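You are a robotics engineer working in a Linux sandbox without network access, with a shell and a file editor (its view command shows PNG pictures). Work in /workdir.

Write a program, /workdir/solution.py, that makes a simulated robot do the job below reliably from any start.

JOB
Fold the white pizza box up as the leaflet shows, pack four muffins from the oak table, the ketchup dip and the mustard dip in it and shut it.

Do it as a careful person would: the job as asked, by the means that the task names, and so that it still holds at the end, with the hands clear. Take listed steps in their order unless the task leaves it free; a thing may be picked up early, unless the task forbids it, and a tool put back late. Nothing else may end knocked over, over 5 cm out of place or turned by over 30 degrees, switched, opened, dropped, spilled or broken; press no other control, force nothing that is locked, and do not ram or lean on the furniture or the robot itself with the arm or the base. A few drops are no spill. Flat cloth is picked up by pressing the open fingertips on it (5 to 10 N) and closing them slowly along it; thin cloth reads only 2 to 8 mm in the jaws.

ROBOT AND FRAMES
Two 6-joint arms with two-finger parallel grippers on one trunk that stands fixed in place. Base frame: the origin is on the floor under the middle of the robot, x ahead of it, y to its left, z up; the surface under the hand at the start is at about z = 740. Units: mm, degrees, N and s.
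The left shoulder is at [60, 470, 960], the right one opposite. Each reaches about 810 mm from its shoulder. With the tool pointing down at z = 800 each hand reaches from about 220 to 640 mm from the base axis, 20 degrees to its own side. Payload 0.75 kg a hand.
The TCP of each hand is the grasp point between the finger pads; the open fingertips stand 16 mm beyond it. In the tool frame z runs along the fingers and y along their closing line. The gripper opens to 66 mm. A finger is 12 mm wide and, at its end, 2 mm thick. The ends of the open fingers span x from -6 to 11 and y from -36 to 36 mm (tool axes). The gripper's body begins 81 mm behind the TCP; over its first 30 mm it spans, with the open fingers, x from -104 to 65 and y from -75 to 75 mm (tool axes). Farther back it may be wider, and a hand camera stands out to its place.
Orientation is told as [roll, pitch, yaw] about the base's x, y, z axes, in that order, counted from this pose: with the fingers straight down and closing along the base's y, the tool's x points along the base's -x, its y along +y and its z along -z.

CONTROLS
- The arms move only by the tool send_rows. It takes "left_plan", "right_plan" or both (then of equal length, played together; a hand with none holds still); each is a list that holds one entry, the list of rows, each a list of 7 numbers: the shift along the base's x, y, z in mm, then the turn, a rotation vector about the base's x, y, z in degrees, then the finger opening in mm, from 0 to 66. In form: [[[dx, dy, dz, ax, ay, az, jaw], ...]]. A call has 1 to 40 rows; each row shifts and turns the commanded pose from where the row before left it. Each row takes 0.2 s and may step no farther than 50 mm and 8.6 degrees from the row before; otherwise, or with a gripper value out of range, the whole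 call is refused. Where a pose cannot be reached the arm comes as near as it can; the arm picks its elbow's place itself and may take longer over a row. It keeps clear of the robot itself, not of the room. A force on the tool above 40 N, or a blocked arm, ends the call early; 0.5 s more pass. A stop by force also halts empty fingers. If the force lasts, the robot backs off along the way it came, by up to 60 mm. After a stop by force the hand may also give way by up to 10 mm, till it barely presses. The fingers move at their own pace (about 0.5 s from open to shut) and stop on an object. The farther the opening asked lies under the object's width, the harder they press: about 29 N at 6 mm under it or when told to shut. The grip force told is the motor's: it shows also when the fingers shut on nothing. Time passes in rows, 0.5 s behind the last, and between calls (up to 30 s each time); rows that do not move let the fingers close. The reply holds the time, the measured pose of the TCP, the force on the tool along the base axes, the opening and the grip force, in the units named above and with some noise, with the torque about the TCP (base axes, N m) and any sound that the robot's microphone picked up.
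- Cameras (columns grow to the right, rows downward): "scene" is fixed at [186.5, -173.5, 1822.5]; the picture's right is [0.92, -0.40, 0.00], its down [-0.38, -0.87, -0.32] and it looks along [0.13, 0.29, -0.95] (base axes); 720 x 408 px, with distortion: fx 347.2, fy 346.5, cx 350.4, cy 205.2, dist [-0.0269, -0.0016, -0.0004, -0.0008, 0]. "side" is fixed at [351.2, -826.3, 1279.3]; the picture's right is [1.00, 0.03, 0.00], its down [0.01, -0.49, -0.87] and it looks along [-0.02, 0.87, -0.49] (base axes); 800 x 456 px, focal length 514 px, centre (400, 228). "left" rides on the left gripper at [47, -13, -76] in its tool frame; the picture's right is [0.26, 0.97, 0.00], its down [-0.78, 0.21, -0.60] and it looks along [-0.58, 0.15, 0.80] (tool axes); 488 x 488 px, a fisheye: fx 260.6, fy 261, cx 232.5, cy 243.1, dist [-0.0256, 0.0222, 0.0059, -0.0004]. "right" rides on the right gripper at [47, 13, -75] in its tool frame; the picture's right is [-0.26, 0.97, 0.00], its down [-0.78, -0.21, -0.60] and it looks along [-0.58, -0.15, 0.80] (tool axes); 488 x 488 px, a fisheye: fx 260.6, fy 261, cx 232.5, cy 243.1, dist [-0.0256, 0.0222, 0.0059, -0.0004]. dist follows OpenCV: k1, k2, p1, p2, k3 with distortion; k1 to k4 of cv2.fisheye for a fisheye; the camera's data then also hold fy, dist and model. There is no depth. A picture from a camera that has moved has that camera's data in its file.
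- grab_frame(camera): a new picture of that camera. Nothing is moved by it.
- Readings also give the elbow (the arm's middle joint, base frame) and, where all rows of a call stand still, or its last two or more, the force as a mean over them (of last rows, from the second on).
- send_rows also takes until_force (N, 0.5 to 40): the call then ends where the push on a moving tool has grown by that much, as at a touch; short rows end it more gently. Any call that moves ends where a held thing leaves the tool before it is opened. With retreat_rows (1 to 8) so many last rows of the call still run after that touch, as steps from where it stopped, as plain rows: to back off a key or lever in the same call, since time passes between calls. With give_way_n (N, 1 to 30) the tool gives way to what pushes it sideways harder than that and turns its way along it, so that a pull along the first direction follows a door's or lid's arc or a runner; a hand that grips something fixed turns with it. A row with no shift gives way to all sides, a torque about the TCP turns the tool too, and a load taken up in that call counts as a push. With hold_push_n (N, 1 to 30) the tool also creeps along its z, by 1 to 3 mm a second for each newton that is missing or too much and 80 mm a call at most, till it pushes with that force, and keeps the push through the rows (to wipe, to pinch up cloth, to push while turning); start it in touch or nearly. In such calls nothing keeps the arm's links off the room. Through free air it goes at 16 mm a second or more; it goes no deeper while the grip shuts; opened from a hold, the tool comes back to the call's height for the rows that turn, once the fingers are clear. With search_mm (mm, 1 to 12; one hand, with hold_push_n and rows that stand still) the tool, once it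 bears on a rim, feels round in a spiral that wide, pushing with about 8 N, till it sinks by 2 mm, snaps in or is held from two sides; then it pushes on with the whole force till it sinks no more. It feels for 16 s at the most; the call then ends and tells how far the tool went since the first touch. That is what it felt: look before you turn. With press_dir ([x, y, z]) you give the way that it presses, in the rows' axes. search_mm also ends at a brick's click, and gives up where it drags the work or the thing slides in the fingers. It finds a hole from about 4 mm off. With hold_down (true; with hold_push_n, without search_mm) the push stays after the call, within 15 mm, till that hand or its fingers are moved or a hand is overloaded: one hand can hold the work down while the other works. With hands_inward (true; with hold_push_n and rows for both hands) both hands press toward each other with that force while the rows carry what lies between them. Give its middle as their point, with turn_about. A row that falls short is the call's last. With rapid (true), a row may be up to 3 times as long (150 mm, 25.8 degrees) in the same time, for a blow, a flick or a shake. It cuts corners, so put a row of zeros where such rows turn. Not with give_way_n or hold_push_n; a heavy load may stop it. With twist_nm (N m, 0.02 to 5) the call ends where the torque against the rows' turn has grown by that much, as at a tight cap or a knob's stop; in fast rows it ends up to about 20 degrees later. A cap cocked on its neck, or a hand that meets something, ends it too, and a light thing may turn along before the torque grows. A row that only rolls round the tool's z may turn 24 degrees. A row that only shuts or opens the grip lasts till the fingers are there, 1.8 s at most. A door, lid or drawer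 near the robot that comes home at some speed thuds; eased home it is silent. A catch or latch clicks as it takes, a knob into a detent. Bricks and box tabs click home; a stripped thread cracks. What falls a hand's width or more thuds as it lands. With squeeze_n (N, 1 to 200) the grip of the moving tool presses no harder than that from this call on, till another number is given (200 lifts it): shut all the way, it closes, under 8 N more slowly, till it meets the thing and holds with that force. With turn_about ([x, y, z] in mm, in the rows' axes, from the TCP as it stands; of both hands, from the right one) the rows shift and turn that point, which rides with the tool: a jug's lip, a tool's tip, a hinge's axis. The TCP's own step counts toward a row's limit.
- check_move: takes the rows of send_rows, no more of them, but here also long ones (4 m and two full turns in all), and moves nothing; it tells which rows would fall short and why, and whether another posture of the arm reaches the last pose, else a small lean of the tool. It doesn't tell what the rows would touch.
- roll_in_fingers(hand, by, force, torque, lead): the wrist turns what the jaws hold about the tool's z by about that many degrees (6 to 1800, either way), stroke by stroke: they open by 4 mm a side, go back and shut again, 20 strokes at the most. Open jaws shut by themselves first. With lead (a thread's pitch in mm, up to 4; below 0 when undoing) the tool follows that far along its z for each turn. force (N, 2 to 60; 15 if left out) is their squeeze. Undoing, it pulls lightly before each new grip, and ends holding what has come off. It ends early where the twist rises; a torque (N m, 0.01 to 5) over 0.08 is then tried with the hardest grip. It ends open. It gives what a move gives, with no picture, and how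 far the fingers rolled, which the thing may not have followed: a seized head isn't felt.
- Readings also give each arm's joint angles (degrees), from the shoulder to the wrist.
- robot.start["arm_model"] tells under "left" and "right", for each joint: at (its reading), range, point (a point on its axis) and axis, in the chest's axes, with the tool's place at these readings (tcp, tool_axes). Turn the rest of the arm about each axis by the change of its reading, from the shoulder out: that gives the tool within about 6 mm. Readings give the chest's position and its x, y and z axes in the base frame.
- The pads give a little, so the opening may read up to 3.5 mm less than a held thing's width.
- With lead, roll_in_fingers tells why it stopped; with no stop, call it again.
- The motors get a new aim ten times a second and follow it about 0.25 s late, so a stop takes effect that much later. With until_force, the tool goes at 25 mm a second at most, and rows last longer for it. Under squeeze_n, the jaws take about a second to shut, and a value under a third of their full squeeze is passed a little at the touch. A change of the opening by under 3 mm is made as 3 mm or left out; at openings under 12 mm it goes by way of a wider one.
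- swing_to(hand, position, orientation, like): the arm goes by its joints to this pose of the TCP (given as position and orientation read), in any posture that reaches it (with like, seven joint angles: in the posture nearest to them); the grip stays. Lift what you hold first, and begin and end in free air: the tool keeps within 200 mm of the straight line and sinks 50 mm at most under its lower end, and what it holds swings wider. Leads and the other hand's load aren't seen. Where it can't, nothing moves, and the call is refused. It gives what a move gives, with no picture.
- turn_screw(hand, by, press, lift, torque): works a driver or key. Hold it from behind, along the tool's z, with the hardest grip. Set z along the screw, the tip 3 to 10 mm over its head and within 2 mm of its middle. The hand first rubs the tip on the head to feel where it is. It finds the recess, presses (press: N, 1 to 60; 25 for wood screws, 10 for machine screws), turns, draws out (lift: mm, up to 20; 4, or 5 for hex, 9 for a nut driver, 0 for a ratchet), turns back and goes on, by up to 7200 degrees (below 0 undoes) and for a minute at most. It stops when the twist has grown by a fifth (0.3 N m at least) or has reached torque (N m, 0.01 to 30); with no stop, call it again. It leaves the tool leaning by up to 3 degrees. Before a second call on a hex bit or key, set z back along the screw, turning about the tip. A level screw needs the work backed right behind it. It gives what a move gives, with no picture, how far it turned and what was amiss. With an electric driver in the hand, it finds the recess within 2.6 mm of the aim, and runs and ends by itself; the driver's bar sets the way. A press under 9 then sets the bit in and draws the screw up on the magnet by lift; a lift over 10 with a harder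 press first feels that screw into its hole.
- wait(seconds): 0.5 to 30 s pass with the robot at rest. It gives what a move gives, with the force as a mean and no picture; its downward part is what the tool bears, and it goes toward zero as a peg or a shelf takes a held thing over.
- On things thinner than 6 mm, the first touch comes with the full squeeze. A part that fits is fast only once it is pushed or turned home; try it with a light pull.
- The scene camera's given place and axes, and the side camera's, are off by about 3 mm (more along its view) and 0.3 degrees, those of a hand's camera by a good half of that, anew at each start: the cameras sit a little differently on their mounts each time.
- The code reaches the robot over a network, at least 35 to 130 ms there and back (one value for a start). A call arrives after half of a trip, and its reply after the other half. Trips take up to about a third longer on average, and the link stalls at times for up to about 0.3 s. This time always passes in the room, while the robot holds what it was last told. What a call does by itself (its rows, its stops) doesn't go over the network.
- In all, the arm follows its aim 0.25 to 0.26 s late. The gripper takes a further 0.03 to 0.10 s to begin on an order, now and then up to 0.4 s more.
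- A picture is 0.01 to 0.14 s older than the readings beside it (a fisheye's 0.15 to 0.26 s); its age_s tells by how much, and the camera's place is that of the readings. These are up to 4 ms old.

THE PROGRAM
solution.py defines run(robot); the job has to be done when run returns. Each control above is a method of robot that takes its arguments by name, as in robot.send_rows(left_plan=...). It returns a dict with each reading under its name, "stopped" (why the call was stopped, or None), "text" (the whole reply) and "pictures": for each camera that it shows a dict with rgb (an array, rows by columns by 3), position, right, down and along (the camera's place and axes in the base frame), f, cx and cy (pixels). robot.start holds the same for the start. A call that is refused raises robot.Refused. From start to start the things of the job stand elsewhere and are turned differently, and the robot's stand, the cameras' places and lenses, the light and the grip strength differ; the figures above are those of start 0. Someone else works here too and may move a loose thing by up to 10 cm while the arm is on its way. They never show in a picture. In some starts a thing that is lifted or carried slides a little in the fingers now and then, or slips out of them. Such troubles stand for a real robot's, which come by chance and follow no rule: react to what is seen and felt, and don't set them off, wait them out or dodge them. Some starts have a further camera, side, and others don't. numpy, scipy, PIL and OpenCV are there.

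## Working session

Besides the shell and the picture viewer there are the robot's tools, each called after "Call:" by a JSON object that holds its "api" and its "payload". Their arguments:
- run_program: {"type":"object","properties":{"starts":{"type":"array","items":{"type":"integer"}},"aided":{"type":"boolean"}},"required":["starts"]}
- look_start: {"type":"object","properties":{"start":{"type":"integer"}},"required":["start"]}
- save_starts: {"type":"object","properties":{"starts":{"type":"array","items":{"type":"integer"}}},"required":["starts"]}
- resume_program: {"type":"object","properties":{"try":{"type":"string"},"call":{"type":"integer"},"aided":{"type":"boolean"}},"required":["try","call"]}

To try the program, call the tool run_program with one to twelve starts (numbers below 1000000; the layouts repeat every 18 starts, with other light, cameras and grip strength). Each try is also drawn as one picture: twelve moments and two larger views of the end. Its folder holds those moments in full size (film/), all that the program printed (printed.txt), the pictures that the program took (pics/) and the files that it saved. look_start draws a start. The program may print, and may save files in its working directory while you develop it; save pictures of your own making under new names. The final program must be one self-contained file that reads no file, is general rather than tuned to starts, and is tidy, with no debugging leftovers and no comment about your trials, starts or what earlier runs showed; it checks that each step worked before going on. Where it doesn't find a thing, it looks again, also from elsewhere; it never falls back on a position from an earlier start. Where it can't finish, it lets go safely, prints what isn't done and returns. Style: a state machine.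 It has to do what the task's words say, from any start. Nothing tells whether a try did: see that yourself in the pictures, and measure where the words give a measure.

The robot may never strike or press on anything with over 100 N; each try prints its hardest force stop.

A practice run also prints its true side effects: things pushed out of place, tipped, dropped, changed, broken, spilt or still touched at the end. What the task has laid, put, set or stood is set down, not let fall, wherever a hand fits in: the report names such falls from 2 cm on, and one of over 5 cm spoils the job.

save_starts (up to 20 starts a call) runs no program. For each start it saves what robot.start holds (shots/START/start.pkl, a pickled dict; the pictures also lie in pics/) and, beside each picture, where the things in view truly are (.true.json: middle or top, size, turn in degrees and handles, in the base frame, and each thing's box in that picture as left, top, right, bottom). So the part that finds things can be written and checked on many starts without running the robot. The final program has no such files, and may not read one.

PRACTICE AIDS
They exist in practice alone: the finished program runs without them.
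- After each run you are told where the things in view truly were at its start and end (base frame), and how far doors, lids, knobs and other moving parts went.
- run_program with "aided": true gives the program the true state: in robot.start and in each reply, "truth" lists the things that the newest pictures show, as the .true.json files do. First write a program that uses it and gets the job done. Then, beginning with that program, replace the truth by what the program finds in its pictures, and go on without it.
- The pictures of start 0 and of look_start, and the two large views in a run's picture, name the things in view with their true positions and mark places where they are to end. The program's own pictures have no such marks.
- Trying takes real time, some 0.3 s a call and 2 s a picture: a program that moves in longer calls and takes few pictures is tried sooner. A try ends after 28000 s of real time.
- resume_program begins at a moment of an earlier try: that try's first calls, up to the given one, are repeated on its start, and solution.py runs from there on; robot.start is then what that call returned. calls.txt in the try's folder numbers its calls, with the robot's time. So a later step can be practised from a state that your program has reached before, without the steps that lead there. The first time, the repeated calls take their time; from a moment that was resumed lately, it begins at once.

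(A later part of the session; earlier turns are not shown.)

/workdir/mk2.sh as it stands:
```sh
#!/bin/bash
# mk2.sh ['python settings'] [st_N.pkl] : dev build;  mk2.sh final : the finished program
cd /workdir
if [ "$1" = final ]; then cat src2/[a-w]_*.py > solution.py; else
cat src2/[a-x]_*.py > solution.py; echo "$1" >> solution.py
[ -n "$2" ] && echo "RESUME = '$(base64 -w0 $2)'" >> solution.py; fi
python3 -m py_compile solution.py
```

```bash
cd /workdir && cat src2/a_core.py src2/x_dev.py
```

```text
import re
from collections import Counter
from contextlib import suppress
from enum import Enum
from typing import NamedTuple

import numpy as np
import cv2
from scipy.ndimage import map_coordinates
from scipy.optimize import least_squares
from scipy.spatial.transform import Rotation

TABLE = 740.0
CARD = 3.0
FLOOR = TABLE + CARD


class Failed(Exception):
    """A step that did not work."""


def check(condition, trouble):
    if not condition:
        raise Failed(trouble)


# ---------------------------------------------------------------- geometry

def vec(*a):
    return np.array(a, float)


def unit(v):
    v = np.asarray(v, float)
    return v / np.linalg.norm(v, axis=-1, keepdims=True)


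def sind(a):
    return np.sin(np.radians(a))


def cosd(a):
    return np.cos(np.radians(a))


def atand(y, x):
    return np.degrees(np.arctan2(y, x))


def rx(a):
    return np.array([[1, 0, 0], [0, cosd(a), -sind(a)], [0, sind(a), cosd(a)]])


def ry(a):
    return np.array([[cosd(a), 0, sind(a)], [0, 1, 0], [-sind(a), 0, cosd(a)]])


def rz(a):
    return np.array([[cosd(a), -sind(a), 0], [sind(a), cosd(a), 0], [0, 0, 1]])


def turn(v):
    return cv2.Rodrigues(np.radians(np.asarray(v, float)))[0]


def turn_of(R):
    return Rotation.from_matrix(R).as_rotvec(degrees=True)


DOWN = np.diag([-1.0, 1.0, -1.0])
X, Y, UP = np.eye(3)


def robust_step(residual, x, sigma, prior, prior_sigma, rounds=3):
    """Gauss-Newton rounds on residuals with a Cauchy loss and a Gaussian prior."""
    W = np.diag(1 / np.asarray(prior_sigma, float) ** 2)
    for _ in range(rounds):
        e = residual(x)
        J = np.stack([(residual(x + d * 0.01) - e) / 0.01 for d in np.eye(len(x))], 1)
        w = 1 / (sigma ** 2 + e ** 2)
        x = x - np.linalg.solve(J.T @ (w[:, None] * J) + W, J.T @ (w * e) + W @ (x - prior))
    return x


# -------------------------------------------------------------------- arms

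HANDS = ("left", "right")
TIP = vec(4.5, 0, 15.5)                       # middle of the fingertips' ends, tool frame
JOINT_LOW = vec(-172, -100, 12, -172, 6, -172)
JOINT_HIGH = vec(172, 68, 170, 172, 122, 172)
STIFFNESS = vec(150, 250, 230, 60, 150, 30)    # N m per radian
CAL_SIGMA = vec(*[0.5] * 3, *[2.0] * 3, *[0.25] * 3, *[5.0] * 3, *[0.25] * 3, *[1.8] * 3)


def shift_between(a, b):
    """The shift and the turn of the TCP between two poses of the fingertips."""
    return np.r_[(b[0] - b[1] @ TIP) - (a[0] - a[1] @ TIP), turn_of(b[1] @ a[1].T)]


class Arm:
    """One arm: its kinematics, its calibration and the command it was last given.

    Poses are those of the fingertips' middle. `cal` holds the joints' zero
    errors, the turn and shift of the arm's foot, and those of the camera's mount.
    """

    def __init__(self, name, start):
        self.name = name
        self.sign = -1 if name == "left" else 1
        self.shoulder = vec(60, -470 * self.sign, 960)
        self.cal = np.zeros(18)
        self.jaw = 66.0
        camera = start["pictures"][name]
        self.read(start)
        self.mount_R = self.read_R.T @ camera_axes(camera)
        self.mount_p = vec(47.05, 12.3 * self.sign, -75.45) - TIP
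        self.restart(self.q)

    def read(self, reply):
        angles = reply[self.name + "_orientation"]
        self.read_R = Rotation.from_euler("xyz", angles, degrees=True).as_matrix() @ DOWN
        self.read_p = np.array(reply[self.name + "_position"]) + self.read_R @ TIP
        q = np.array(reply[self.name + "_joint angles"], float)[[0, 1, 3, 4, 5, 6]]
        fine = self.solve(self.read_p, self.read_R)
        self.q = fine if fine is not None and np.abs(fine - q).max() < 3 else q
        self.width = reply[self.name + "_width"]
        self.grip = reply[self.name + "_finger_force"]

    def restart(self, aim):
        """Take the command to be these joint angles, with no push."""
        self.aim = aim
        self.slack, self.strain, self.push = np.zeros(6), np.zeros(6), np.zeros(3)
        self.cmd = self.links(self.aim + self.lead(self.aim))[2:]

    def links(self, q):
        upper = rz(self.sign * q[0]) @ ry(q[1])
        elbow = self.shoulder + upper @ vec(60, 0, 300)
        fore = upper @ ry(q[2])
        wrist = elbow + 300 * fore[:, 2]
        R = fore @ rz(self.sign * q[3]) @ ry(q[4]) @ rz(self.sign * q[5])
        return elbow, wrist, wrist + R @ (TIP + vec(0, 0, 200)), R

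    def solve(self, p, R):
        w = p - R @ (TIP + vec(0, 0, 200)) - self.shoulder
        reach, upper, crook = np.linalg.norm(w), np.hypot(60, 300), atand(60, 300)
        if not 50 < reach < upper + 300:
            return None
        heading = atand(w[1], w[0])
        lift = np.degrees(np.arccos((upper ** 2 + reach ** 2 - 300 ** 2) / (2 * upper * reach)))
        bend = np.degrees(np.arccos((reach ** 2 - upper ** 2 - 300 ** 2) / (600 * upper)))
        q2, q3 = atand(np.hypot(w[0], w[1]), w[2]) - lift - crook, bend + crook
        M = (rz(heading) @ ry(q2 + q3)).T @ R
        return vec(self.sign * heading, q2, q3, self.sign * atand(M[1, 2], M[0, 2]),
                   np.degrees(np.arccos(np.clip(M[2, 2], -1, 1))), self.sign * atand(M[2, 1], -M[2, 0]))

    def pose(self, q=None, cal=None):
        """The true pose at these joint readings."""
        cal = self.cal if cal is None else cal
        p, R = self.links((self.q if q is None else q) + cal[:6])[2:]
        foot = turn(cal[6:9])
        return self.shoulder + foot @ (p - self.shoulder) + cal[9:12], foot @ R

    def joints(self, p, R):
        """The joint readings for a true pose, or None out of reach."""
        foot = turn(self.cal[6:9])
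        q = self.solve(self.shoulder + foot.T @ (p - self.cal[9:12] - self.shoulder), foot.T @ R)
        if q is None:
            return None
        q = q - self.cal[:6]
        return q if (q > JOINT_LOW).all() and (q < JOINT_HIGH).all() else None

    def reaches(self, p, R):
        """Whether the arm gets to a pose without stretching straight."""
        q = self.joints(p, R)
        return q is not None and q[2] > 40

    def heading(self, p):
        return atand(p[1] - self.shoulder[1], p[0] - self.shoulder[0])

    def camera(self, q, cal=None):
        cal = self.cal if cal is None else cal
        p, R = self.pose(q, cal)
        return R @ turn(cal[12:15]) @ self.mount_R, p + R @ (self.mount_p + cal[15:18])

    def between(self, qa, qb, t):
        """Joints part of the way along a straight line, with the wrist rolling evenly."""
        q = qa + t * (qb - qa)
        (pa, Ra), (pb, Rb) = self.pose(qa), self.pose(qb)
        for _ in range(2):
            R = frame(Ra[:, 2] + t * (Rb[:, 2] - Ra[:, 2]), self.pose(q)[1][:, 1])
            straight = self.joints(pa + t * (pb - pa), R)
            if straight is None:
                break
            q = np.r_[straight[:5], q[5]]
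        return q

    def torque(self, q, force):
        """The joint torques with which the fingertips exert this force."""
        tip = self.links(q)[2]
        return np.array([(self.links(q + 0.01 * d)[2] - tip) @ force for d in np.eye(6)]) / np.radians(10)

    def lead(self, q):
        """How far the command must lie ahead of the joints to beat their friction and sag, and to push."""
        lever = np.hypot(*(self.links(q)[1] - self.shoulder)[:2]) / 400
        band = vec(0.17, 0.46 + 0.65 * lever, 0.44, 0.15, 0.2, 0.17)
        return band * self.slack + vec(0, -1.27 * lever, -0.3, 0, 0, 0) + self.strain

    def row(self, aim, jaw, push):
        """The row that takes the joints to `aim`, where the fingertips exert the force `push`."""
        strain = np.degrees(self.torque(aim, push) / STIFFNESS) if push.any() else np.zeros(6)
        self.slack = np.clip(self.slack + (aim - self.aim + 0.5 * (strain - self.strain)) / 0.15, -1, 1)
        self.aim, self.jaw, self.push, self.strain = aim, jaw, push, strain
        before, self.cmd = self.cmd, self.links(aim + self.lead(aim))[2:]
        return np.r_[shift_between(before, self.cmd), jaw]


# ----------------------------------------------------------------- cameras

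def camera_axes(picture):
    return Rotation.from_matrix(np.array([picture["right"], picture["down"], picture["along"]]).T).as_matrix()


class View:
    """A picture with the camera's model and pose."""

    def __init__(self, picture, arm=None):
        self.arm = arm
        self.rgb = cv2.GaussianBlur(np.asarray(picture["rgb"], np.float32), (0, 0), 0.7)
        self.R, self.p = camera_axes(picture), np.array(picture["position"], float)
        self.focal = vec(picture["f"], picture.get("fy", picture["f"]))
        self.centre = vec(picture["cx"], picture["cy"])
        self.dist = np.r_[picture.get("dist", []), np.zeros(5)]
        self.fisheye = picture.get("model") == "fisheye"
        self.clear = np.ones(self.rgb.shape[:2], np.float32)
        if arm:
            R = self.R @ arm.mount_R.T
            q = arm.solve(self.p - R @ arm.mount_p, R)
            self.q = q if q is not None and np.abs(q - arm.q).max() < 5 else arm.q
            self.width = arm.width
            self.place()
            self.mask_hand()

    def place(self, cal=None):
        self.R, self.p = self.arm.camera(self.q, cal)

    def mask_hand(self):
        """Blank out the hand's own fingers and body, and the fisheye's dark corners."""
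        h, w = self.clear.shape
        y, x = np.mgrid[:h, :w]
        self.clear[np.hypot(x - self.centre[0], y - self.centre[1]) > 1.08 * self.focal[0]] = 0
        self.clear[int(self.centre[1] + 0.72 * self.focal[1]):] = 0
        for side in (1, -1):
            for part in finger_parts(self.width, side):
                a, b = np.triu_indices(len(part), 1)
                t = np.linspace(0, 1, 8)[:, None, None]
                points = (part[a] * t + part[b] * (1 - t)).reshape(-1, 3)
                uv = self.project(points, self.arm.mount_R, self.arm.mount_p + self.arm.cal[15:18])
                hull = cv2.convexHull(uv.round().astype(np.int32))
                cv2.fillConvexPoly(self.clear, hull, 0)
                cv2.polylines(self.clear, [hull], True, 0, 14)

    def project(self, P, R=None, p=None):
        Q = (np.asarray(P, float) - (self.p if p is None else p)) @ (self.R if R is None else R)
        k = self.dist
        if self.fisheye:
            r = np.hypot(Q[..., 0], Q[..., 1]) + 1e-9
            t = np.arctan2(r, Q[..., 2])
            t2 = np.minimum(t * t, 2.5)
            xy = Q[..., :2] * (t * (1 + t2 * (k[0] + t2 * (k[1] + t2 * (k[2] + t2 * k[3])))) / r)[..., None]
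        else:
            x, y = np.moveaxis(Q[..., :2] / np.maximum(Q[..., 2:], 1e-3), -1, 0)
            r2 = np.minimum(x * x + y * y, 3)
            s = 1 + r2 * (k[0] + r2 * (k[1] + r2 * k[4]))
            xy = np.stack([x * s + 2 * k[2] * x * y + k[3] * (r2 + 2 * x * x),
                           y * s + k[2] * (r2 + 2 * y * y) + 2 * k[3] * x * y], -1)
        return xy * self.focal + self.centre

    def sample(self, uv):
        """Colours at these pixels, and whether each shows the room."""
        flat = np.clip(uv, -1e4, 1e4).reshape(-1, uv.shape[-2], 2).astype(np.float32)
        rgb = cv2.remap(self.rgb, flat, None, cv2.INTER_LINEAR)
        clear = cv2.remap(self.clear, flat, None, cv2.INTER_LINEAR) > 0.99
        return rgb.reshape(*uv.shape[:-1], 3), clear.reshape(uv.shape[:-1])

    def plan(self, xs, ys, z):
        """The picture as a map of the level z: rows go along x, columns along y."""
        return self.sample(self.project(np.stack(np.broadcast_arrays(xs[:, None], ys, z), -1)))


def finger_parts(width, side):
    """Convex pieces of one finger, in the fingertip frame."""
    y = width / 2
    blade = [(-5, y - 0.5, 0), (5, y - 0.5, 0), (-5, y + 1.5, 0), (5, y + 1.5, 0), (-30, y + 5, -70),
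             (26, y + 5, -70), (-30, y + 26, -70), (26, y + 26, -70), (-26, y + 26, -58), (22, y + 26, -58)]
    block = [(x, y + d, z) for x in (-30, 26) for d in (4, 26) for z in (-68, -94)]
    return [np.array(part, float) * (1, side, 1) for part in (blade, block)]


# ---- development only
import pickle, base64, sys, time
np.set_printoptions(precision=1, suppress=True, linewidth=220)
LOG = open('log.txt', 'w')
def say(*a): print(re.sub(r' +', ' ', ' '.join(map(str, a))).replace('[ ', '[').replace('. ', ' ').replace('.]', ']'), file=LOG, flush=True)
TRUE = {'left side': ('side', 1), 'right side': ('side', -1), 'left front ear': ('ear', 1, 1), 'left back ear': ('ear', 1, -1), 'right front ear': ('ear', -1, 1),
        'right back ear': ('ear', -1, -1), 'front wall': 'front', 'wall top': 'rim', 'inner wall': 'inner', 'back wall': 'back', 'lid': 'lid', 'lid flap': 'flap',
        'left lid wing': ('wing', 1), 'right lid wing': ('wing', -1)}
def short(n): return n if isinstance(n, str) else n[0] + 'FN'[n[1] < 0] + ('fb'[n[2] < 0] if len(n) > 2 else '')
class Spy:
    def __init__(s, robot): s.robot = robot; s.start = robot.start; s.Refused = robot.Refused; s.n = 0; s.angles = {}; s.shown = {}; s.box = None; s.things = []; s.t = 0; s.job = None; s.told = None
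    def __getattr__(s, name):
        def call(**k):
            r = getattr(s.robot, name)(**k); s.n += 1; s.t = r.get('time_s', s.t); s.last = r
            if name == 'check_move': return r
            if r.get('truth') is not None:
                s.things = [(t['name'][:4], *t['centre'], t['tilt']) for t in r['truth'] if t['name'] == 'muffin' or 'dip' in t['name']]
            for t in r.get('truth') or []:
                if 'now' in t and t['name'][16:] in TRUE and t['name'].startswith('white'): s.angles[TRUE[t['name'][16:]]] = t['now']
                if t['name'] == 'white pizza box': s.box = vec(*t['centre'][:2], t['yaw'] % 360 - 180, t['tilt'])
            for l in r['text'].split('\n'):
                if name != 'grab_frame' and l and not re.match('time_s|left_|right_|chest|stopped|stops so far|.*joints allow', l): say('   >>', s.n, l[:160])
            if r.get('stopped'): say('   STOP', s.n, r['stopped'][:150])
            if name != 'grab_frame' and s.job and s.job.state.name in VERBOSE: s.tell(name[:4], [a for a in s.job.arms if a.name + '_plan' in k], r)
            return r
        return call
    def news(s):
        d = {short(k): v for k, v in s.angles.items() if abs(v - s.shown.get(k, 0)) > 1.5}
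        s.shown.update({k: v for k, v in s.angles.items() if short(k) in d})
        out = ' '.join('%s=%.0f' % kv for kv in d.items())
        if s.box is not None and (s.told is None or np.abs(s.box - s.told).max() > 1.5): s.told = s.box; out += ' box %s' % s.box
        return out
    def tell(s, tag, arms, r):
        out = ''
        for a in arms:
            b = Arm.__new__(Arm); b.__dict__.update(a.__dict__); b.read(r); B = s.job.box
            out += ' %s %s off %s w%.1f f%.0f F%s' % (a.name[0], B.local(a.pose(a.aim)[0]).round(), (b.pose()[0] - a.pose(a.aim)[0]) @ B.axes, b.width, b.grip, (vec(*r[a.name + '_force']) @ B.axes).round())
        f = sys._getframe(); line = 0
        while f:
            if f.f_code.co_name == s.job.state.name.lower() or f.f_code.co_name in ('fold_side', 'bend', 'pick', 'put'): line = line or f.f_lineno
            f = f.f_back
        if arms or tag == 'wait': say('  ', s.n, 'L%d' % line, out, s.news())
VERBOSE, UNTIL, RESUME = (), None, None
def run(robot):
    spy = Spy(robot)
    if RESUME:
        job = Job.__new__(Job); d, rig, arms, spy.n, first = pickle.loads(base64.b64decode(RESUME)); job.__dict__.update(d)
        job.rig = Rig.__new__(Rig); job.rig.__dict__.update(rig); job.rig.robot = spy
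        job.left, job.right = job.arms = job.rig.arms = [Arm.__new__(Arm) for a in arms]
        for a, d in zip(job.arms, arms): a.__dict__.update(d)
        job.box = Box(*job.box); job.stage = State[job.stage]; job.failures = Counter({State[k]: v for k, v in job.failures.items()})
        job.items = [Item(*i) for i in job.items]; job.packed = [Item(*i) for i in job.packed]
        if job.table: t = Table.__new__(Table); t.corner = job.table[0]; t.distance = cv2.imdecode(job.table[1], 0).astype(float); job.table = t
        Job.first = State[first]
    else: job = Job(spy)
    spy.job = job; job.state = State.CALIBRATE
    def keep(state):
        d = {k: v for k, v in job.__dict__.items() if k not in ('rig', 'left', 'right', 'arms', 'state') and not callable(v)}
        d.update(box=(job.box.pose, job.box.angles), stage=job.stage.name, failures={k.name: v for k, v in job.failures.items()}, items=[tuple(i) for i in job.items], packed=[tuple(i) for i in job.packed],
                 table=job.table and (job.table.corner, cv2.imencode('.png', job.table.distance.clip(0, 60).astype(np.uint8))[1]))
        pickle.dump((d, {k: v for k, v in job.rig.__dict__.items() if k not in ('robot', 'arms', 'look')}, [a.__dict__ for a in job.arms], spy.n, state.name), open('st_%d.pkl' % spy.n, 'wb'))
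    def wrap(state):
        f = getattr(job, state.name.lower())
        def g():
            if state.name == UNTIL: keep(state); say('UNTIL', spy.n); return State.DONE
            job.state = state; keep(state); say('==', state.name, 'call', spy.n, 't', round(spy.t), spy.news())
            try: out = f()
            except Failed as e: say('!! FAILED', spy.n, e, spy.news()); raise
            if state.name == 'CALIBRATE': say('   pose', job.box.pose, spy.box)
            if state.name == 'PACK': say('   packed', [(i.kind[:4], *i.point.round().astype(int).tolist()) for i in job.packed])
            if state.name in ('SURVEY', 'CLEAR'): say('   goal', job.goal, [(i.kind[:4], *i.point.round().astype(int).tolist()) for i in job.items])
            return out
        setattr(job, state.name.lower(), g)
    for state in ORDER[:-1]: wrap(state)
    if RESUME and Job.first is not State.CALIBRATE:
        real = job.calibrate
        def once(): job.calibrate = real; return Job.first
        job.calibrate = once
    seen = []; look = job.rig.look
    def looked(arm=None):
        v = look(arm); seen.append((spy.n, arm.name if arm else 'scene', v.R, v.p, arm and v.width, job.box.pose.copy(), dict(job.box.angles), spy.box, dict(spy.angles), spy.things)); pickle.dump(seen, open('views.pkl', 'wb')); return v
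    job.rig.look = looked
    match = Box.match
    def matched(box, views, reach=2.0):
        out = match(box, views, reach); f = sys._getframe(1)
        if f.f_code.co_name in ('locate', 'find_box'):
            free = f.f_locals.get('free', ())
            say('   fit', spy.n, box.pose, 'd', box.pose - spy.box[:3] if spy.box is not None else '', *['%s %.1f/%s' % (short(n), box.angles[n], spy.angles.get(n)) for n in free], *['%d/%d' % match(box, [v], reach) for v in views])
        return out
    Box.match = matched
    t0 = time.time()
    try: job.run()
    except Exception: say('!! CRASH', __import__('traceback').format_exc())
    say('END', spy.n, round(spy.t), 's; real', round(time.time() - t0), spy.news(), [(n, *job.box.local(vec(x, y, z)).round().astype(int).tolist(), t) for n, x, y, z, t in spy.things])
```

```bash
cd /workdir && cat src2/b_box.py src2/c_calib.py src2/d_items.py; ls runs/069_start4 runs/069_start4/film
```

```text
# ------------------------------------------------------------------ the box

def mirrored(half):
    return half + [(-x, y) for x, y in half[::-1]]


def cut_out():
    """The blank's panels: for each its parent, a point on its crease, the way out from there and its outline.

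    The box's frame has its origin in the middle of the bottom's upper face, y toward the front wall and z up.
    """
    panels = {
        "bottom": (None, (0, 0), (0, 1), mirrored([(91.5, 96.6), (91.5, -96.6)])),
        "front": ("bottom", (0, 96.6), (0, 1), mirrored([(93.2, 153.7), (93.2, 96.6)])),
        "rim": ("front", (0, 153.7), (0, 1), mirrored([(88.9, 160.3), (88.9, 153.7)])),
        "inner": ("rim", (0, 160.3), (0, 1), mirrored([(86.1, 215.9), (88.9, 160.3)])),
        "back": ("bottom", (0, -96.6), (0, -1), mirrored([(92, -96.6), (92, -153.4)])),
        "lid": ("back", (0, -153.4), (0, -1), mirrored([(86.8, -153.4), (86.8, -336.8)])),
        "flap": ("lid", (0, -336.8), (0, -1), mirrored([(82.2, -336.8), (70.6, -384.8)])),
    }
    tab = np.array([(33, 215.9), (33, 218.9), (67, 218.9), (67, 215.9)])
    side = np.array([(91.5, 93.6), (148.8, 93.6), (148.8, -93.6), (91.5, -93.6)])
    ear = np.array([(94.8, 93.3), (94.8, 153.6), (136.7, 153.6), (146.8, 133.4), (146.8, 93.3)])
    wing = np.array([(86.8, -161), (98, -162.6), (106, -168), (118, -182), (136, -213.6), (136, -310.8), (86.8, -329.7)])
    for s in (1, -1):
        panels["tab", s] = ("inner", (0, 215.9), (0, 1), tab * (s, 1))
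        panels["side", s] = ("bottom", (91.5 * s, 0), (s, 0), side * (s, 1))
        panels["wing", s] = ("lid", (86.8 * s, 0), (s, 0), wing * (s, 1))
        for t in (1, -1):
            panels["ear", s, t] = (("side", s), (0, 93.3 * t), (0, t), ear * (s, t))
    return panels


def sides_of(outline):
    """The two ends and the outward normal of each side of a convex outline."""
    a = np.c_[outline, np.zeros(len(outline))]
    b = np.roll(a, -1, 0)
    normal = unit(np.cross(b - a, UP))
    return a, b, normal * np.sign((a[0] - a.mean(0)) @ normal[0])


PANELS = cut_out()
SIDES = [sides_of(panel[3]) for panel in PANELS.values()]
EDGE_PANEL, EDGE_POINT, EDGE_NORMAL = map(np.array, zip(*[
    (k, a + unit(b - a) * t, normal) for k, sides in enumerate(SIDES) for a, b, normal in zip(*sides)
    for length in [np.linalg.norm(b - a)] if length > 8 for t in np.linspace(2.5, length - 2.5, int(length / 4))]))


def paleness(rgb):
    return (rgb[..., 2] + 4) / (rgb[..., 0] + 4)


def find_edges(view, uv, normal, reach):
    """Search along each pixel's normal for the step from card to the room.

    Returns where the picture would show such a step, where it does, and at which pixels.
    """
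    s = np.arange(-reach - 3, reach + 3.01, 0.5)
    rgb, clear = view.sample(uv[:, None] + s[:, None] * normal[:, None])
    if not clear.any():
        return clear[:, 0], clear[:, 0], uv
    red = rgb[..., 0]
    white = rgb[..., 2] - min(np.percentile(paleness(rgb)[clear], 20), 0.6) * red

    def at(a, shift):
        return a[:, 6 + shift:len(s) - 6 + shift]

    step = at(white, -2) - at(white, 2)
    is_edge = at(clear, -5) & at(clear, 5) & (at(white, -5) > 0.13 * at(red, -5)) & (at(white, 5) < 0.5 * at(white, -5))
    score = step * is_edge / (at(white, -5).clip(0) + 25)
    best, rows = score.argmax(1), np.arange(len(uv))
    found = (score[rows, best] > 0.15) & (best > 0) & (best < score.shape[1] - 1)
    best = np.clip(best, 1, score.shape[1] - 2)
    y0, y1, y2 = (step[rows, best + k] for k in (-1, 0, 1))
    fine = np.clip(0.5 * (y0 - y2) / np.minimum(y0 - 2 * y1 + y2, -1e-3), -1, 1)
    middle = len(s) // 2
    shown = clear[:, middle - 5] & clear[:, middle + 5] & (red[:, middle - 5] > 0.4 * np.median(red[clear]))
    return shown, found, uv + (s[6 + best] + 0.5 * fine)[:, None] * normal


class Edges(NamedTuple):
    """Points of the box's outline that one picture shows, and how many were looked for."""
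    view: View
    panel: np.ndarray
    point: np.ndarray
    uv: np.ndarray
    normal: np.ndarray
    sought: int

    def errors(self, frames, *camera):
        R, t = frames
        P = np.einsum("nij,nj->ni", R[self.panel], self.point) + t[self.panel]
        return ((self.view.project(P, *camera) - self.uv) * self.normal).sum(1)


class Box:
    """Where the box lies, as (x, y, heading), and how far each of its creases is folded."""

    def __init__(self, pose, angles=()):
        self.pose = vec(*pose)
        self.angles = dict.fromkeys(PANELS, 0.0)
        self.angles.update(angles)

    @property
    def axes(self):
        return rz(self.pose[2])

    def place(self, P):
        return np.asarray(P, float) @ self.axes.T + vec(*self.pose[:2], FLOOR)

    def local(self, P):
        return (P - vec(*self.pose[:2], FLOOR)) @ self.axes

    def varied(self, x, free):
        return Box(x[:3], {**self.angles, **dict(zip(free, x[3:]))})

    def frames(self):
        """The turn and the shift that take each panel from the flat blank to its place."""
        frames = {"bottom": (self.axes, self.place((0, 0, 0)))}
        for name, (parent, point, out, _) in list(PANELS.items())[1:]:
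            R, t = frames[parent]
            pivot, bend = vec(*point, -CARD / 2), turn(self.angles[name] * vec(out[1], -out[0], 0))
            frames[name] = R @ bend, t + R @ (pivot - bend @ pivot)
        return tuple(map(np.array, zip(*frames.values())))

    def corners(self):
        return [sides[0] @ R.T + t for sides, R, t in zip(SIDES, *self.frames())]

    def edges(self, view, reach):
        """Look for the box's outline in a picture, up to `reach` mm from where it should be."""
        R, t = self.frames()
        eye = np.einsum("kij,ki->kj", R, view.p - t)
        face = np.where(eye[:, 2] > -CARD / 2, 0, -CARD)

        def on_card(Q):
            hit = np.zeros(len(Q), bool)
            for k, (a, _, normal) in enumerate(SIDES):
                ray = (Q - view.p) @ R[k]
                way = (face[k] - eye[k, 2]) / (ray[:, 2] + 1e-9)
                hit |= (way > 0) & ((eye[k] + way[:, None] * ray) @ normal.T < (a * normal).sum(1)).all(1)
            return hit

        point = EDGE_POINT + face[EDGE_PANEL, None] * UP
        P, N, T = (np.einsum("nij,nj->ni", R[EDGE_PANEL], v) for v in (point, EDGE_NORMAL, np.cross(EDGE_NORMAL, UP)))
        P += t[EDGE_PANEL]
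        pixel = np.linalg.norm(P - view.p, axis=1, keepdims=True) / view.focal[0]
        out = unit(np.cross(T, P - view.p))
        out *= pixel * np.sign((out * N).sum(1, keepdims=True))
        use = on_card(P - 2.5 * out) & ~on_card(P + 0.5 * out) & ~on_card(P + 4 * out)
        uv = view.project(P[use])
        normal = unit((view.project(P[use] + T[use]) - uv)[:, ::-1] * (1, -1) + 1e-9)
        normal *= np.sign(((view.project(P[use] + out[use]) - uv) * normal).sum(1))[:, None]
        shown, found, uv = find_edges(view, uv, normal, np.clip(round(reach / np.median(pixel)), 2, 30))
        return Edges(view, EDGE_PANEL[use][found], point[use][found], uv[found], normal[found], (shown | found).sum())

    def match(self, views, reach=2.0):
        """How many points of the outline the pictures bear out, and how many they should."""
        edges = [self.edges(view, reach) for view in views]
        return sum(len(e.uv) for e in edges), sum(e.sought for e in edges)

    def fit(self, views, free=(), reaches=(14, 8, 4, 2)):
        """The box that fits the pictures best, with its pose and the angles named in `free` let loose."""
        x = guess = np.r_[self.pose, [self.angles[name] for name in free]]
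        for reach in reaches:
            edges = [self.varied(x, free).edges(view, reach) for view in views]

            def errors(y):
                frames = self.varied(y, free).frames()
                return np.concatenate([e.errors(frames) for e in edges])

            x = robust_step(errors, x, max(0.5, reach / 5), guess, [10, 10, 3] + [3] * len(free))
        return self.varied(x, free)

    def scan(self, views, name, angles):
        """The box with that one of these angles at a crease which the pictures bear out best."""
        boxes = [Box(self.pose, {**self.angles, name: angle}) for angle in angles]
        return max(boxes, key=lambda box: np.dot(box.match(views, 3.0), (1, -0.4)))

    def search(self, view, turns):
        """Match the box's shape, turned by each of these angles, over the whole table in one picture."""
        cell = 6.0
        xs, ys = np.arange(-200, 1000, cell), np.arange(-800, 800, cell)
        rgb, seen = view.plan(xs, ys, FLOOR)
        pale, light = paleness(rgb), rgb.max(-1)
        ahead = seen & (xs[:, None] > 220) & (xs[:, None] < 620) & (np.abs(ys) < 450)
        wood = ahead & (pale < np.percentile(pale[ahead], 40))
        card = np.clip((pale - np.median(pale[wood]) - 0.2) / 0.12, -1, 1)
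        card *= seen & (light > 0.7 * np.median(light[wood]))
        best = (-1.0, None)
        for heading in self.pose[2] + turns:
            box = Box((*self.pose[:2], heading), self.angles)
            middle, mask = box.place((0, -84, 0))[:2], np.zeros((111, 111), np.uint8)
            for P in box.corners():
                shadow = view.p + (P - view.p) * (FLOOR - view.p[2]) / (P[:, 2:] - view.p[2])
                cv2.fillPoly(mask, [((shadow[:, :2] - middle) / cell + 55)[:, ::-1].round().astype(np.int32)], 1)
            ring = cv2.dilate(mask, np.ones((7, 7), np.uint8)) - mask
            edge = mask - cv2.erode(mask, np.ones((7, 7), np.uint8))
            template = (mask / mask.sum() + edge / edge.sum() - ring / ring.sum()).astype(np.float32)
            _, top, _, (j, i) = cv2.minMaxLoc(cv2.matchTemplate(card.astype(np.float32), template, cv2.TM_CCORR))
            if top > best[0]:
                best = (top, box.pose + vec(*(vec(xs[i + 55], ys[j + 55]) - middle), 0))
        return Box(best[1], self.angles).fit([view], reaches=(24, 15, 9, 6))


# ------------------------------------------------------------- calibration

FINGER_EDGE = np.array([(-12.7, 2.7, -20), (-0.2, -0.7, 14.4), (9.6, -0.4, 15.0), (15.9, 17.0, -20)]) - TIP


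def fit_mount(views):
    """How far the hand's camera sits off its given place, from the outline of the fingertips."""
    arm, shift = views[0].arm, np.zeros(3)
    P, T = [], []
    for side in (1, -1):
        corners = (FINGER_EDGE + (0, views[0].width / 2, 0)) * (1, side, 1)
        for k, ts in enumerate((np.linspace(0.08, 0.92, 12), np.linspace(0.2, 0.8, 6), np.linspace(0.08, 0.92, 12))):
            P += [corners[k] + (corners[k + 1] - corners[k]) * t for t in ts]
            T += [(corners[k + 1] - corners[k]) * side] * len(ts)
    P, T = np.array(P), np.array(T)
    light = np.mean([v.rgb.max(2) for v in views], 0)

    def pixels(points, x):
        return views[0].project(points, arm.mount_R, arm.mount_p + x)

    for reach in (14, 8, 4, 2):
        uv = pixels(P, shift)
        normal = unit((pixels(P + 0.01 * T, shift) - uv)[:, ::-1] * (1, -1))
        normal *= np.sign((pixels(P[14] * (1, 0, 1), shift) - uv[14]) @ normal[14])
        s = np.arange(-reach - 1, reach + 1.01, 0.25)
        line = uv[:, None] + s[:, None] * normal[:, None]
        profile = map_coordinates(light, [line[..., 1], line[..., 0]], order=1)
        rise = profile[:, 8:] - profile[:, :-8]
        edge, ok = uv + s[4 + rise.argmax(1)][:, None] * normal, rise.max(1) > 15
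        shift = robust_step(lambda x: ((pixels(P, x) - edge) * normal).sum(1) * ok,
                            shift, max(0.4, reach / 5), np.zeros(3), [2.0] * 3)
    return shift


def fit_camera(view, box, reaches, turn_sigma, shift_sigma):
    """Move one picture's camera till the box's outline fits."""
    R0, p0, x, frames = view.R, view.p, np.zeros(6), box.frames()
    for reach in reaches:
        edges = box.edges(view, reach)
        x = robust_step(lambda y: edges.errors(frames, turn(y[:3]) @ R0, p0 + y[3:]),
                        x, max(0.5, reach / 4), np.zeros(6), [turn_sigma] * 3 + [shift_sigma] * 3)
        view.R, view.p = turn(x[:3]) @ R0, p0 + x[3:]


def calibrate(arms, views, box):
    """Fit both arms' errors and the blank's pose to the hands' pictures of it. Returns the blank."""
    for view in views:
        fit_camera(view, box, (24, 16, 10, 6, 4, 2), 2.5, 8)
    mounts = [fit_mount([v for v in views if v.arm is arm]) for arm in arms]
    prior = np.concatenate([np.r_[np.zeros(15), m] for m in mounts] + [box.pose])
    sigma = np.concatenate([np.r_[CAL_SIGMA[:15], [0.3] * 3] for _ in arms] + [vec(8, 8, 1)])
    x = np.concatenate([np.r_[arm.cal[:15], m] for arm, m in zip(arms, mounts)] + [box.pose])
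    for reach, noise in ((2, 8.0), (5, 2.0), (3, 1.0), (2, 0.6), (2, 0.6)):
        edges = [box.edges(view, reach) for view in views]

        def errors(y):
            cal, frames = dict(zip(arms, y[:-3].reshape(2, -1))), box.varied(y[-3:], ()).frames()
            return np.concatenate([e.errors(frames, *e.view.arm.camera(e.view.q, cal[e.view.arm])) for e in edges])

        x = robust_step(errors, x, noise, prior, sigma / 3)
        box = box.varied(x[-3:], ())
        for arm, cal in zip(arms, x[:-3].reshape(2, -1)):
            arm.cal = cal
        for view in views:
            view.place()
    return box


# ----------------------------------------------------- muffins and dip cups

CELL = 2.0


def ring_means(image, inner, outer, sectors=1):
    """The mean of a map over each sector of a ring round every cell."""
    n = int(outer / CELL) + 1
    x, y = np.mgrid[-n:n + 1, -n:n + 1] * CELL
    ring = (np.hypot(x, y) >= inner) & (np.hypot(x, y) <= outer)
    sector = np.floor(atand(y, x) * sectors / 360) % sectors
    kernels = [(ring & (sector == k)).astype(np.float32) for k in range(sectors)]
    return np.array([cv2.filter2D(image, -1, k / k.sum()) for k in kernels])


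def tints(rgb):
    """How yellow, how red and how pale each colour is."""
    total = rgb.sum(-1) + 15
    return (rgb[..., 1] - rgb[..., 2]) / total, (rgb[..., 0] - rgb[..., 1]) / total, (rgb[..., 2] + 5) / total


class Item(NamedTuple):
    kind: str
    point: np.ndarray


def apart(points, items):
    """How far points are from the nearest of these items."""
    return np.min([np.linalg.norm(points - other, axis=-1) for other in [vec(9999, 0)] + [i.point for i in items]], 0)


def find_items(view, low, high, ground=TABLE):
    """The muffins and dips that stand between two corners of the table, the plainest first."""
    xs, ys = np.arange(low[0] - 36, high[0] + 36, CELL), np.arange(low[1] - 36, high[1] + 36, CELL)
    rgb, seen = view.plan(xs, ys, ground + 27)
    yellow, red, pale = tints(rgb)
    whole = ring_means(seen.astype(np.float32), 0, 26)[0] > 0.97
    crust = ring_means(yellow, 11, 19, 6)
    dome = np.sort(crust - ring_means(yellow, 28, 34, 6), 0)[1]
    dot = cv2.dilate(ring_means(red, 0, 4)[0], np.ones((7, 7))) - ring_means(red, 13, 20)[0]
    muffin = np.minimum(dome / 0.035, np.minimum(dot / 0.04, (crust.min(0) - 0.07) / 0.035)) + dome
    lid = ring_means(pale, 19, 24, 6)
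    label = ring_means(pale, 0, 14, 3).max(0)
    bright = ring_means(rgb[..., 2], 19, 24, 6).min(0) / (ring_means(rgb[..., 2], 0, 14)[0] + 10)
    dip = np.minimum((lid.min(0) - label) / 0.05, bright / 1.3)
    score = np.maximum(muffin, dip) * whole
    found = []
    while score.max() > 1:
        i, j = np.unravel_index(score.argmax(), score.shape)
        kind = "muffin"
        if dip[i, j] > 1:
            patch = np.s_[max(i - 5, 0):i + 6, max(j - 5, 0):j + 6]
            kind = "mustard" if yellow[patch].mean() > 0.5 * red[patch].mean() else "ketchup"
        point = centre_item(view, kind, vec(xs[i], ys[j]), ground)
        if point is not None:
            found.append(Item(kind, point))
        score[max(i - 17, 0):i + 18, max(j - 17, 0):j + 18] = 0
    return found


def centre_item(view, kind, point, ground):
    """Fit a circle to a muffin's dome or to a dip's label. Returns its middle, or None if it is no such circle."""
    radius, height = (23.5, 22.5) if kind == "muffin" else (17.0, 31.0)
    angles = np.arange(0, 360, 10.0)
    out = np.c_[cosd(angles), sind(angles)]
    for reach in (8, 4):
        r = np.arange(radius - reach - 2, radius + reach + 2.01, 0.5)
        xy = point + out[:, None] * r[:, None]
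        rgb, seen = view.sample(view.project(np.dstack([xy, np.full(xy.shape[:2], ground + height)])))
        yellow, _, pale = tints(rgb)
        inside = yellow * np.sqrt(rgb[..., 0]) if kind == "muffin" else -pale
        fall = (inside[:, :-6] - inside[:, 6:]) * seen.all(1)[:, None]
        edge, x = r[3 + fall.argmax(1)], vec(0, 0, radius)
        ok = fall.max(1) > 0.25 * np.median(fall.max(1))
        x = robust_step(lambda c: (edge - out @ c[:2] - c[2]) * ok, x, 1.0, x, vec(10, 10, 2))
        point = point + x[:2]
    fits = ok & (np.abs(edge - out @ x[:2] - x[2]) < 2.5)
    return point if fits.mean() > 0.6 and abs(x[2] - radius) < 3.5 else None


# ---------------------------------------------------------------- the table

class Table:
    """Where the scene camera shows the oak top, bare or under the box and the items."""

    def __init__(self, view, box, items):
        self.corner = vec(100, -800)
        xs, ys = np.arange(self.corner[0], 900, CELL), np.arange(self.corner[1], 800, CELL)
        rgb, seen = view.plan(xs, ys, TABLE)
        ahead = seen & (np.abs(xs[:, None] - 430) < 130) & (np.abs(ys) < 450)
        oak = np.median(rgb[ahead & (paleness(rgb) < np.percentile(paleness(rgb)[ahead], 50))], 0)
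        top = seen & (np.linalg.norm(unit(rgb + 1) - unit(oak), axis=-1) < 0.09) & (rgb[..., 0] > 0.5 * oak[0])
        top = top.astype(np.uint8)
        for P in box.corners():
            outline = self.cell(P[:, :2])[:, ::-1].copy()
            cv2.fillPoly(top, [outline], 1)
            cv2.polylines(top, [outline], True, 1, int(16 / CELL))
        for item in items:
            cv2.circle(top, self.cell(item.point)[::-1].tolist(), int(45 / CELL), 1, -1)
        top = cv2.morphologyEx(top, cv2.MORPH_CLOSE, np.ones((5, 5), np.uint8))
        self.distance = cv2.distanceTransform(top, cv2.DIST_L2, 5) * CELL

    def cell(self, xy):
        return np.round((xy - self.corner) / CELL).astype(np.int32)

    def room(self, xy):
        """How far these points are from the table's edges and from whatever else stands on it."""
        return self.distance[tuple(self.cell(xy).T)]
runs/069_start4:
calls.txt
film
film.png
log.txt
pics
printed.txt
solution.py
st_275.pkl
st_394.pkl
views.pkl

runs/069_start4/film:
00_116s.png
01_138s.png
02_187s.png
03_238s.png
04_328s.png
05_390s.png
06_484s.png
07_577s.png
08_731s.png
09_796s.png
10_912s.png
11_970s.png
```

View /workdir/runs/069_start4/film.png

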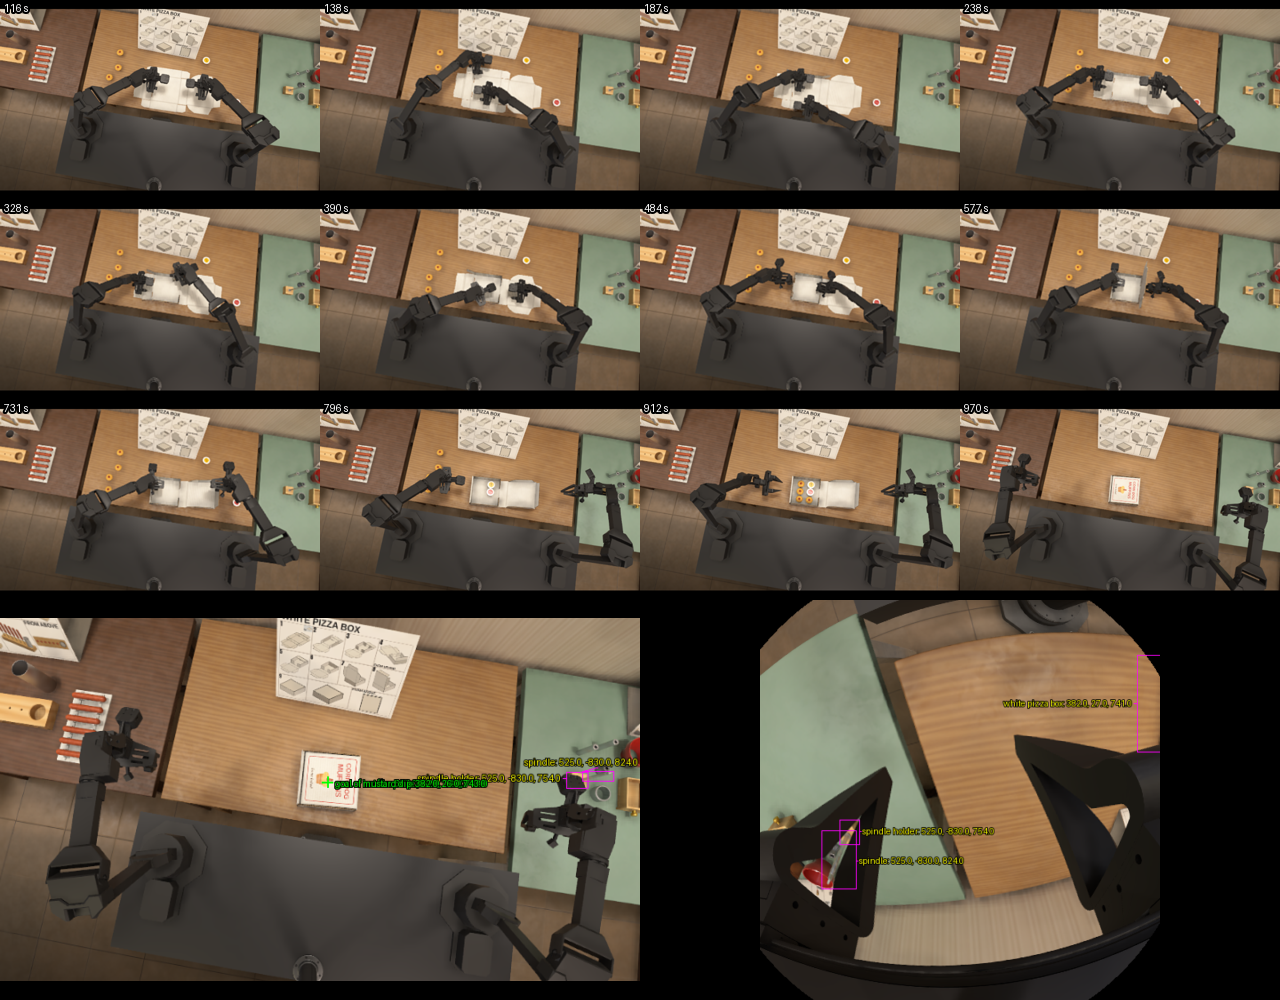

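```bash
cd /workdir && ./mk2.sh 'VERBOSE = [s.name for s in State]' && python3 smoke.py 2>&1 | tail -3
```

```text
 fit 74 [402.7 114.2 -5 ] d [2.7 -0.8 0 ] 431/436
== SURVEY call 74 t 0 
Could not find the muffins and the dips: not found: ketchup. Not done: fold up the far side, fold up the near side, fold in the back ears, fold in the front ears, fold up the front wall, roll the front wall over, press the tabs into their slots, fold up the back wall, fold in the lid's wings, fold in the lid's flap, pack the muffins and the dips, shut the lid.
```

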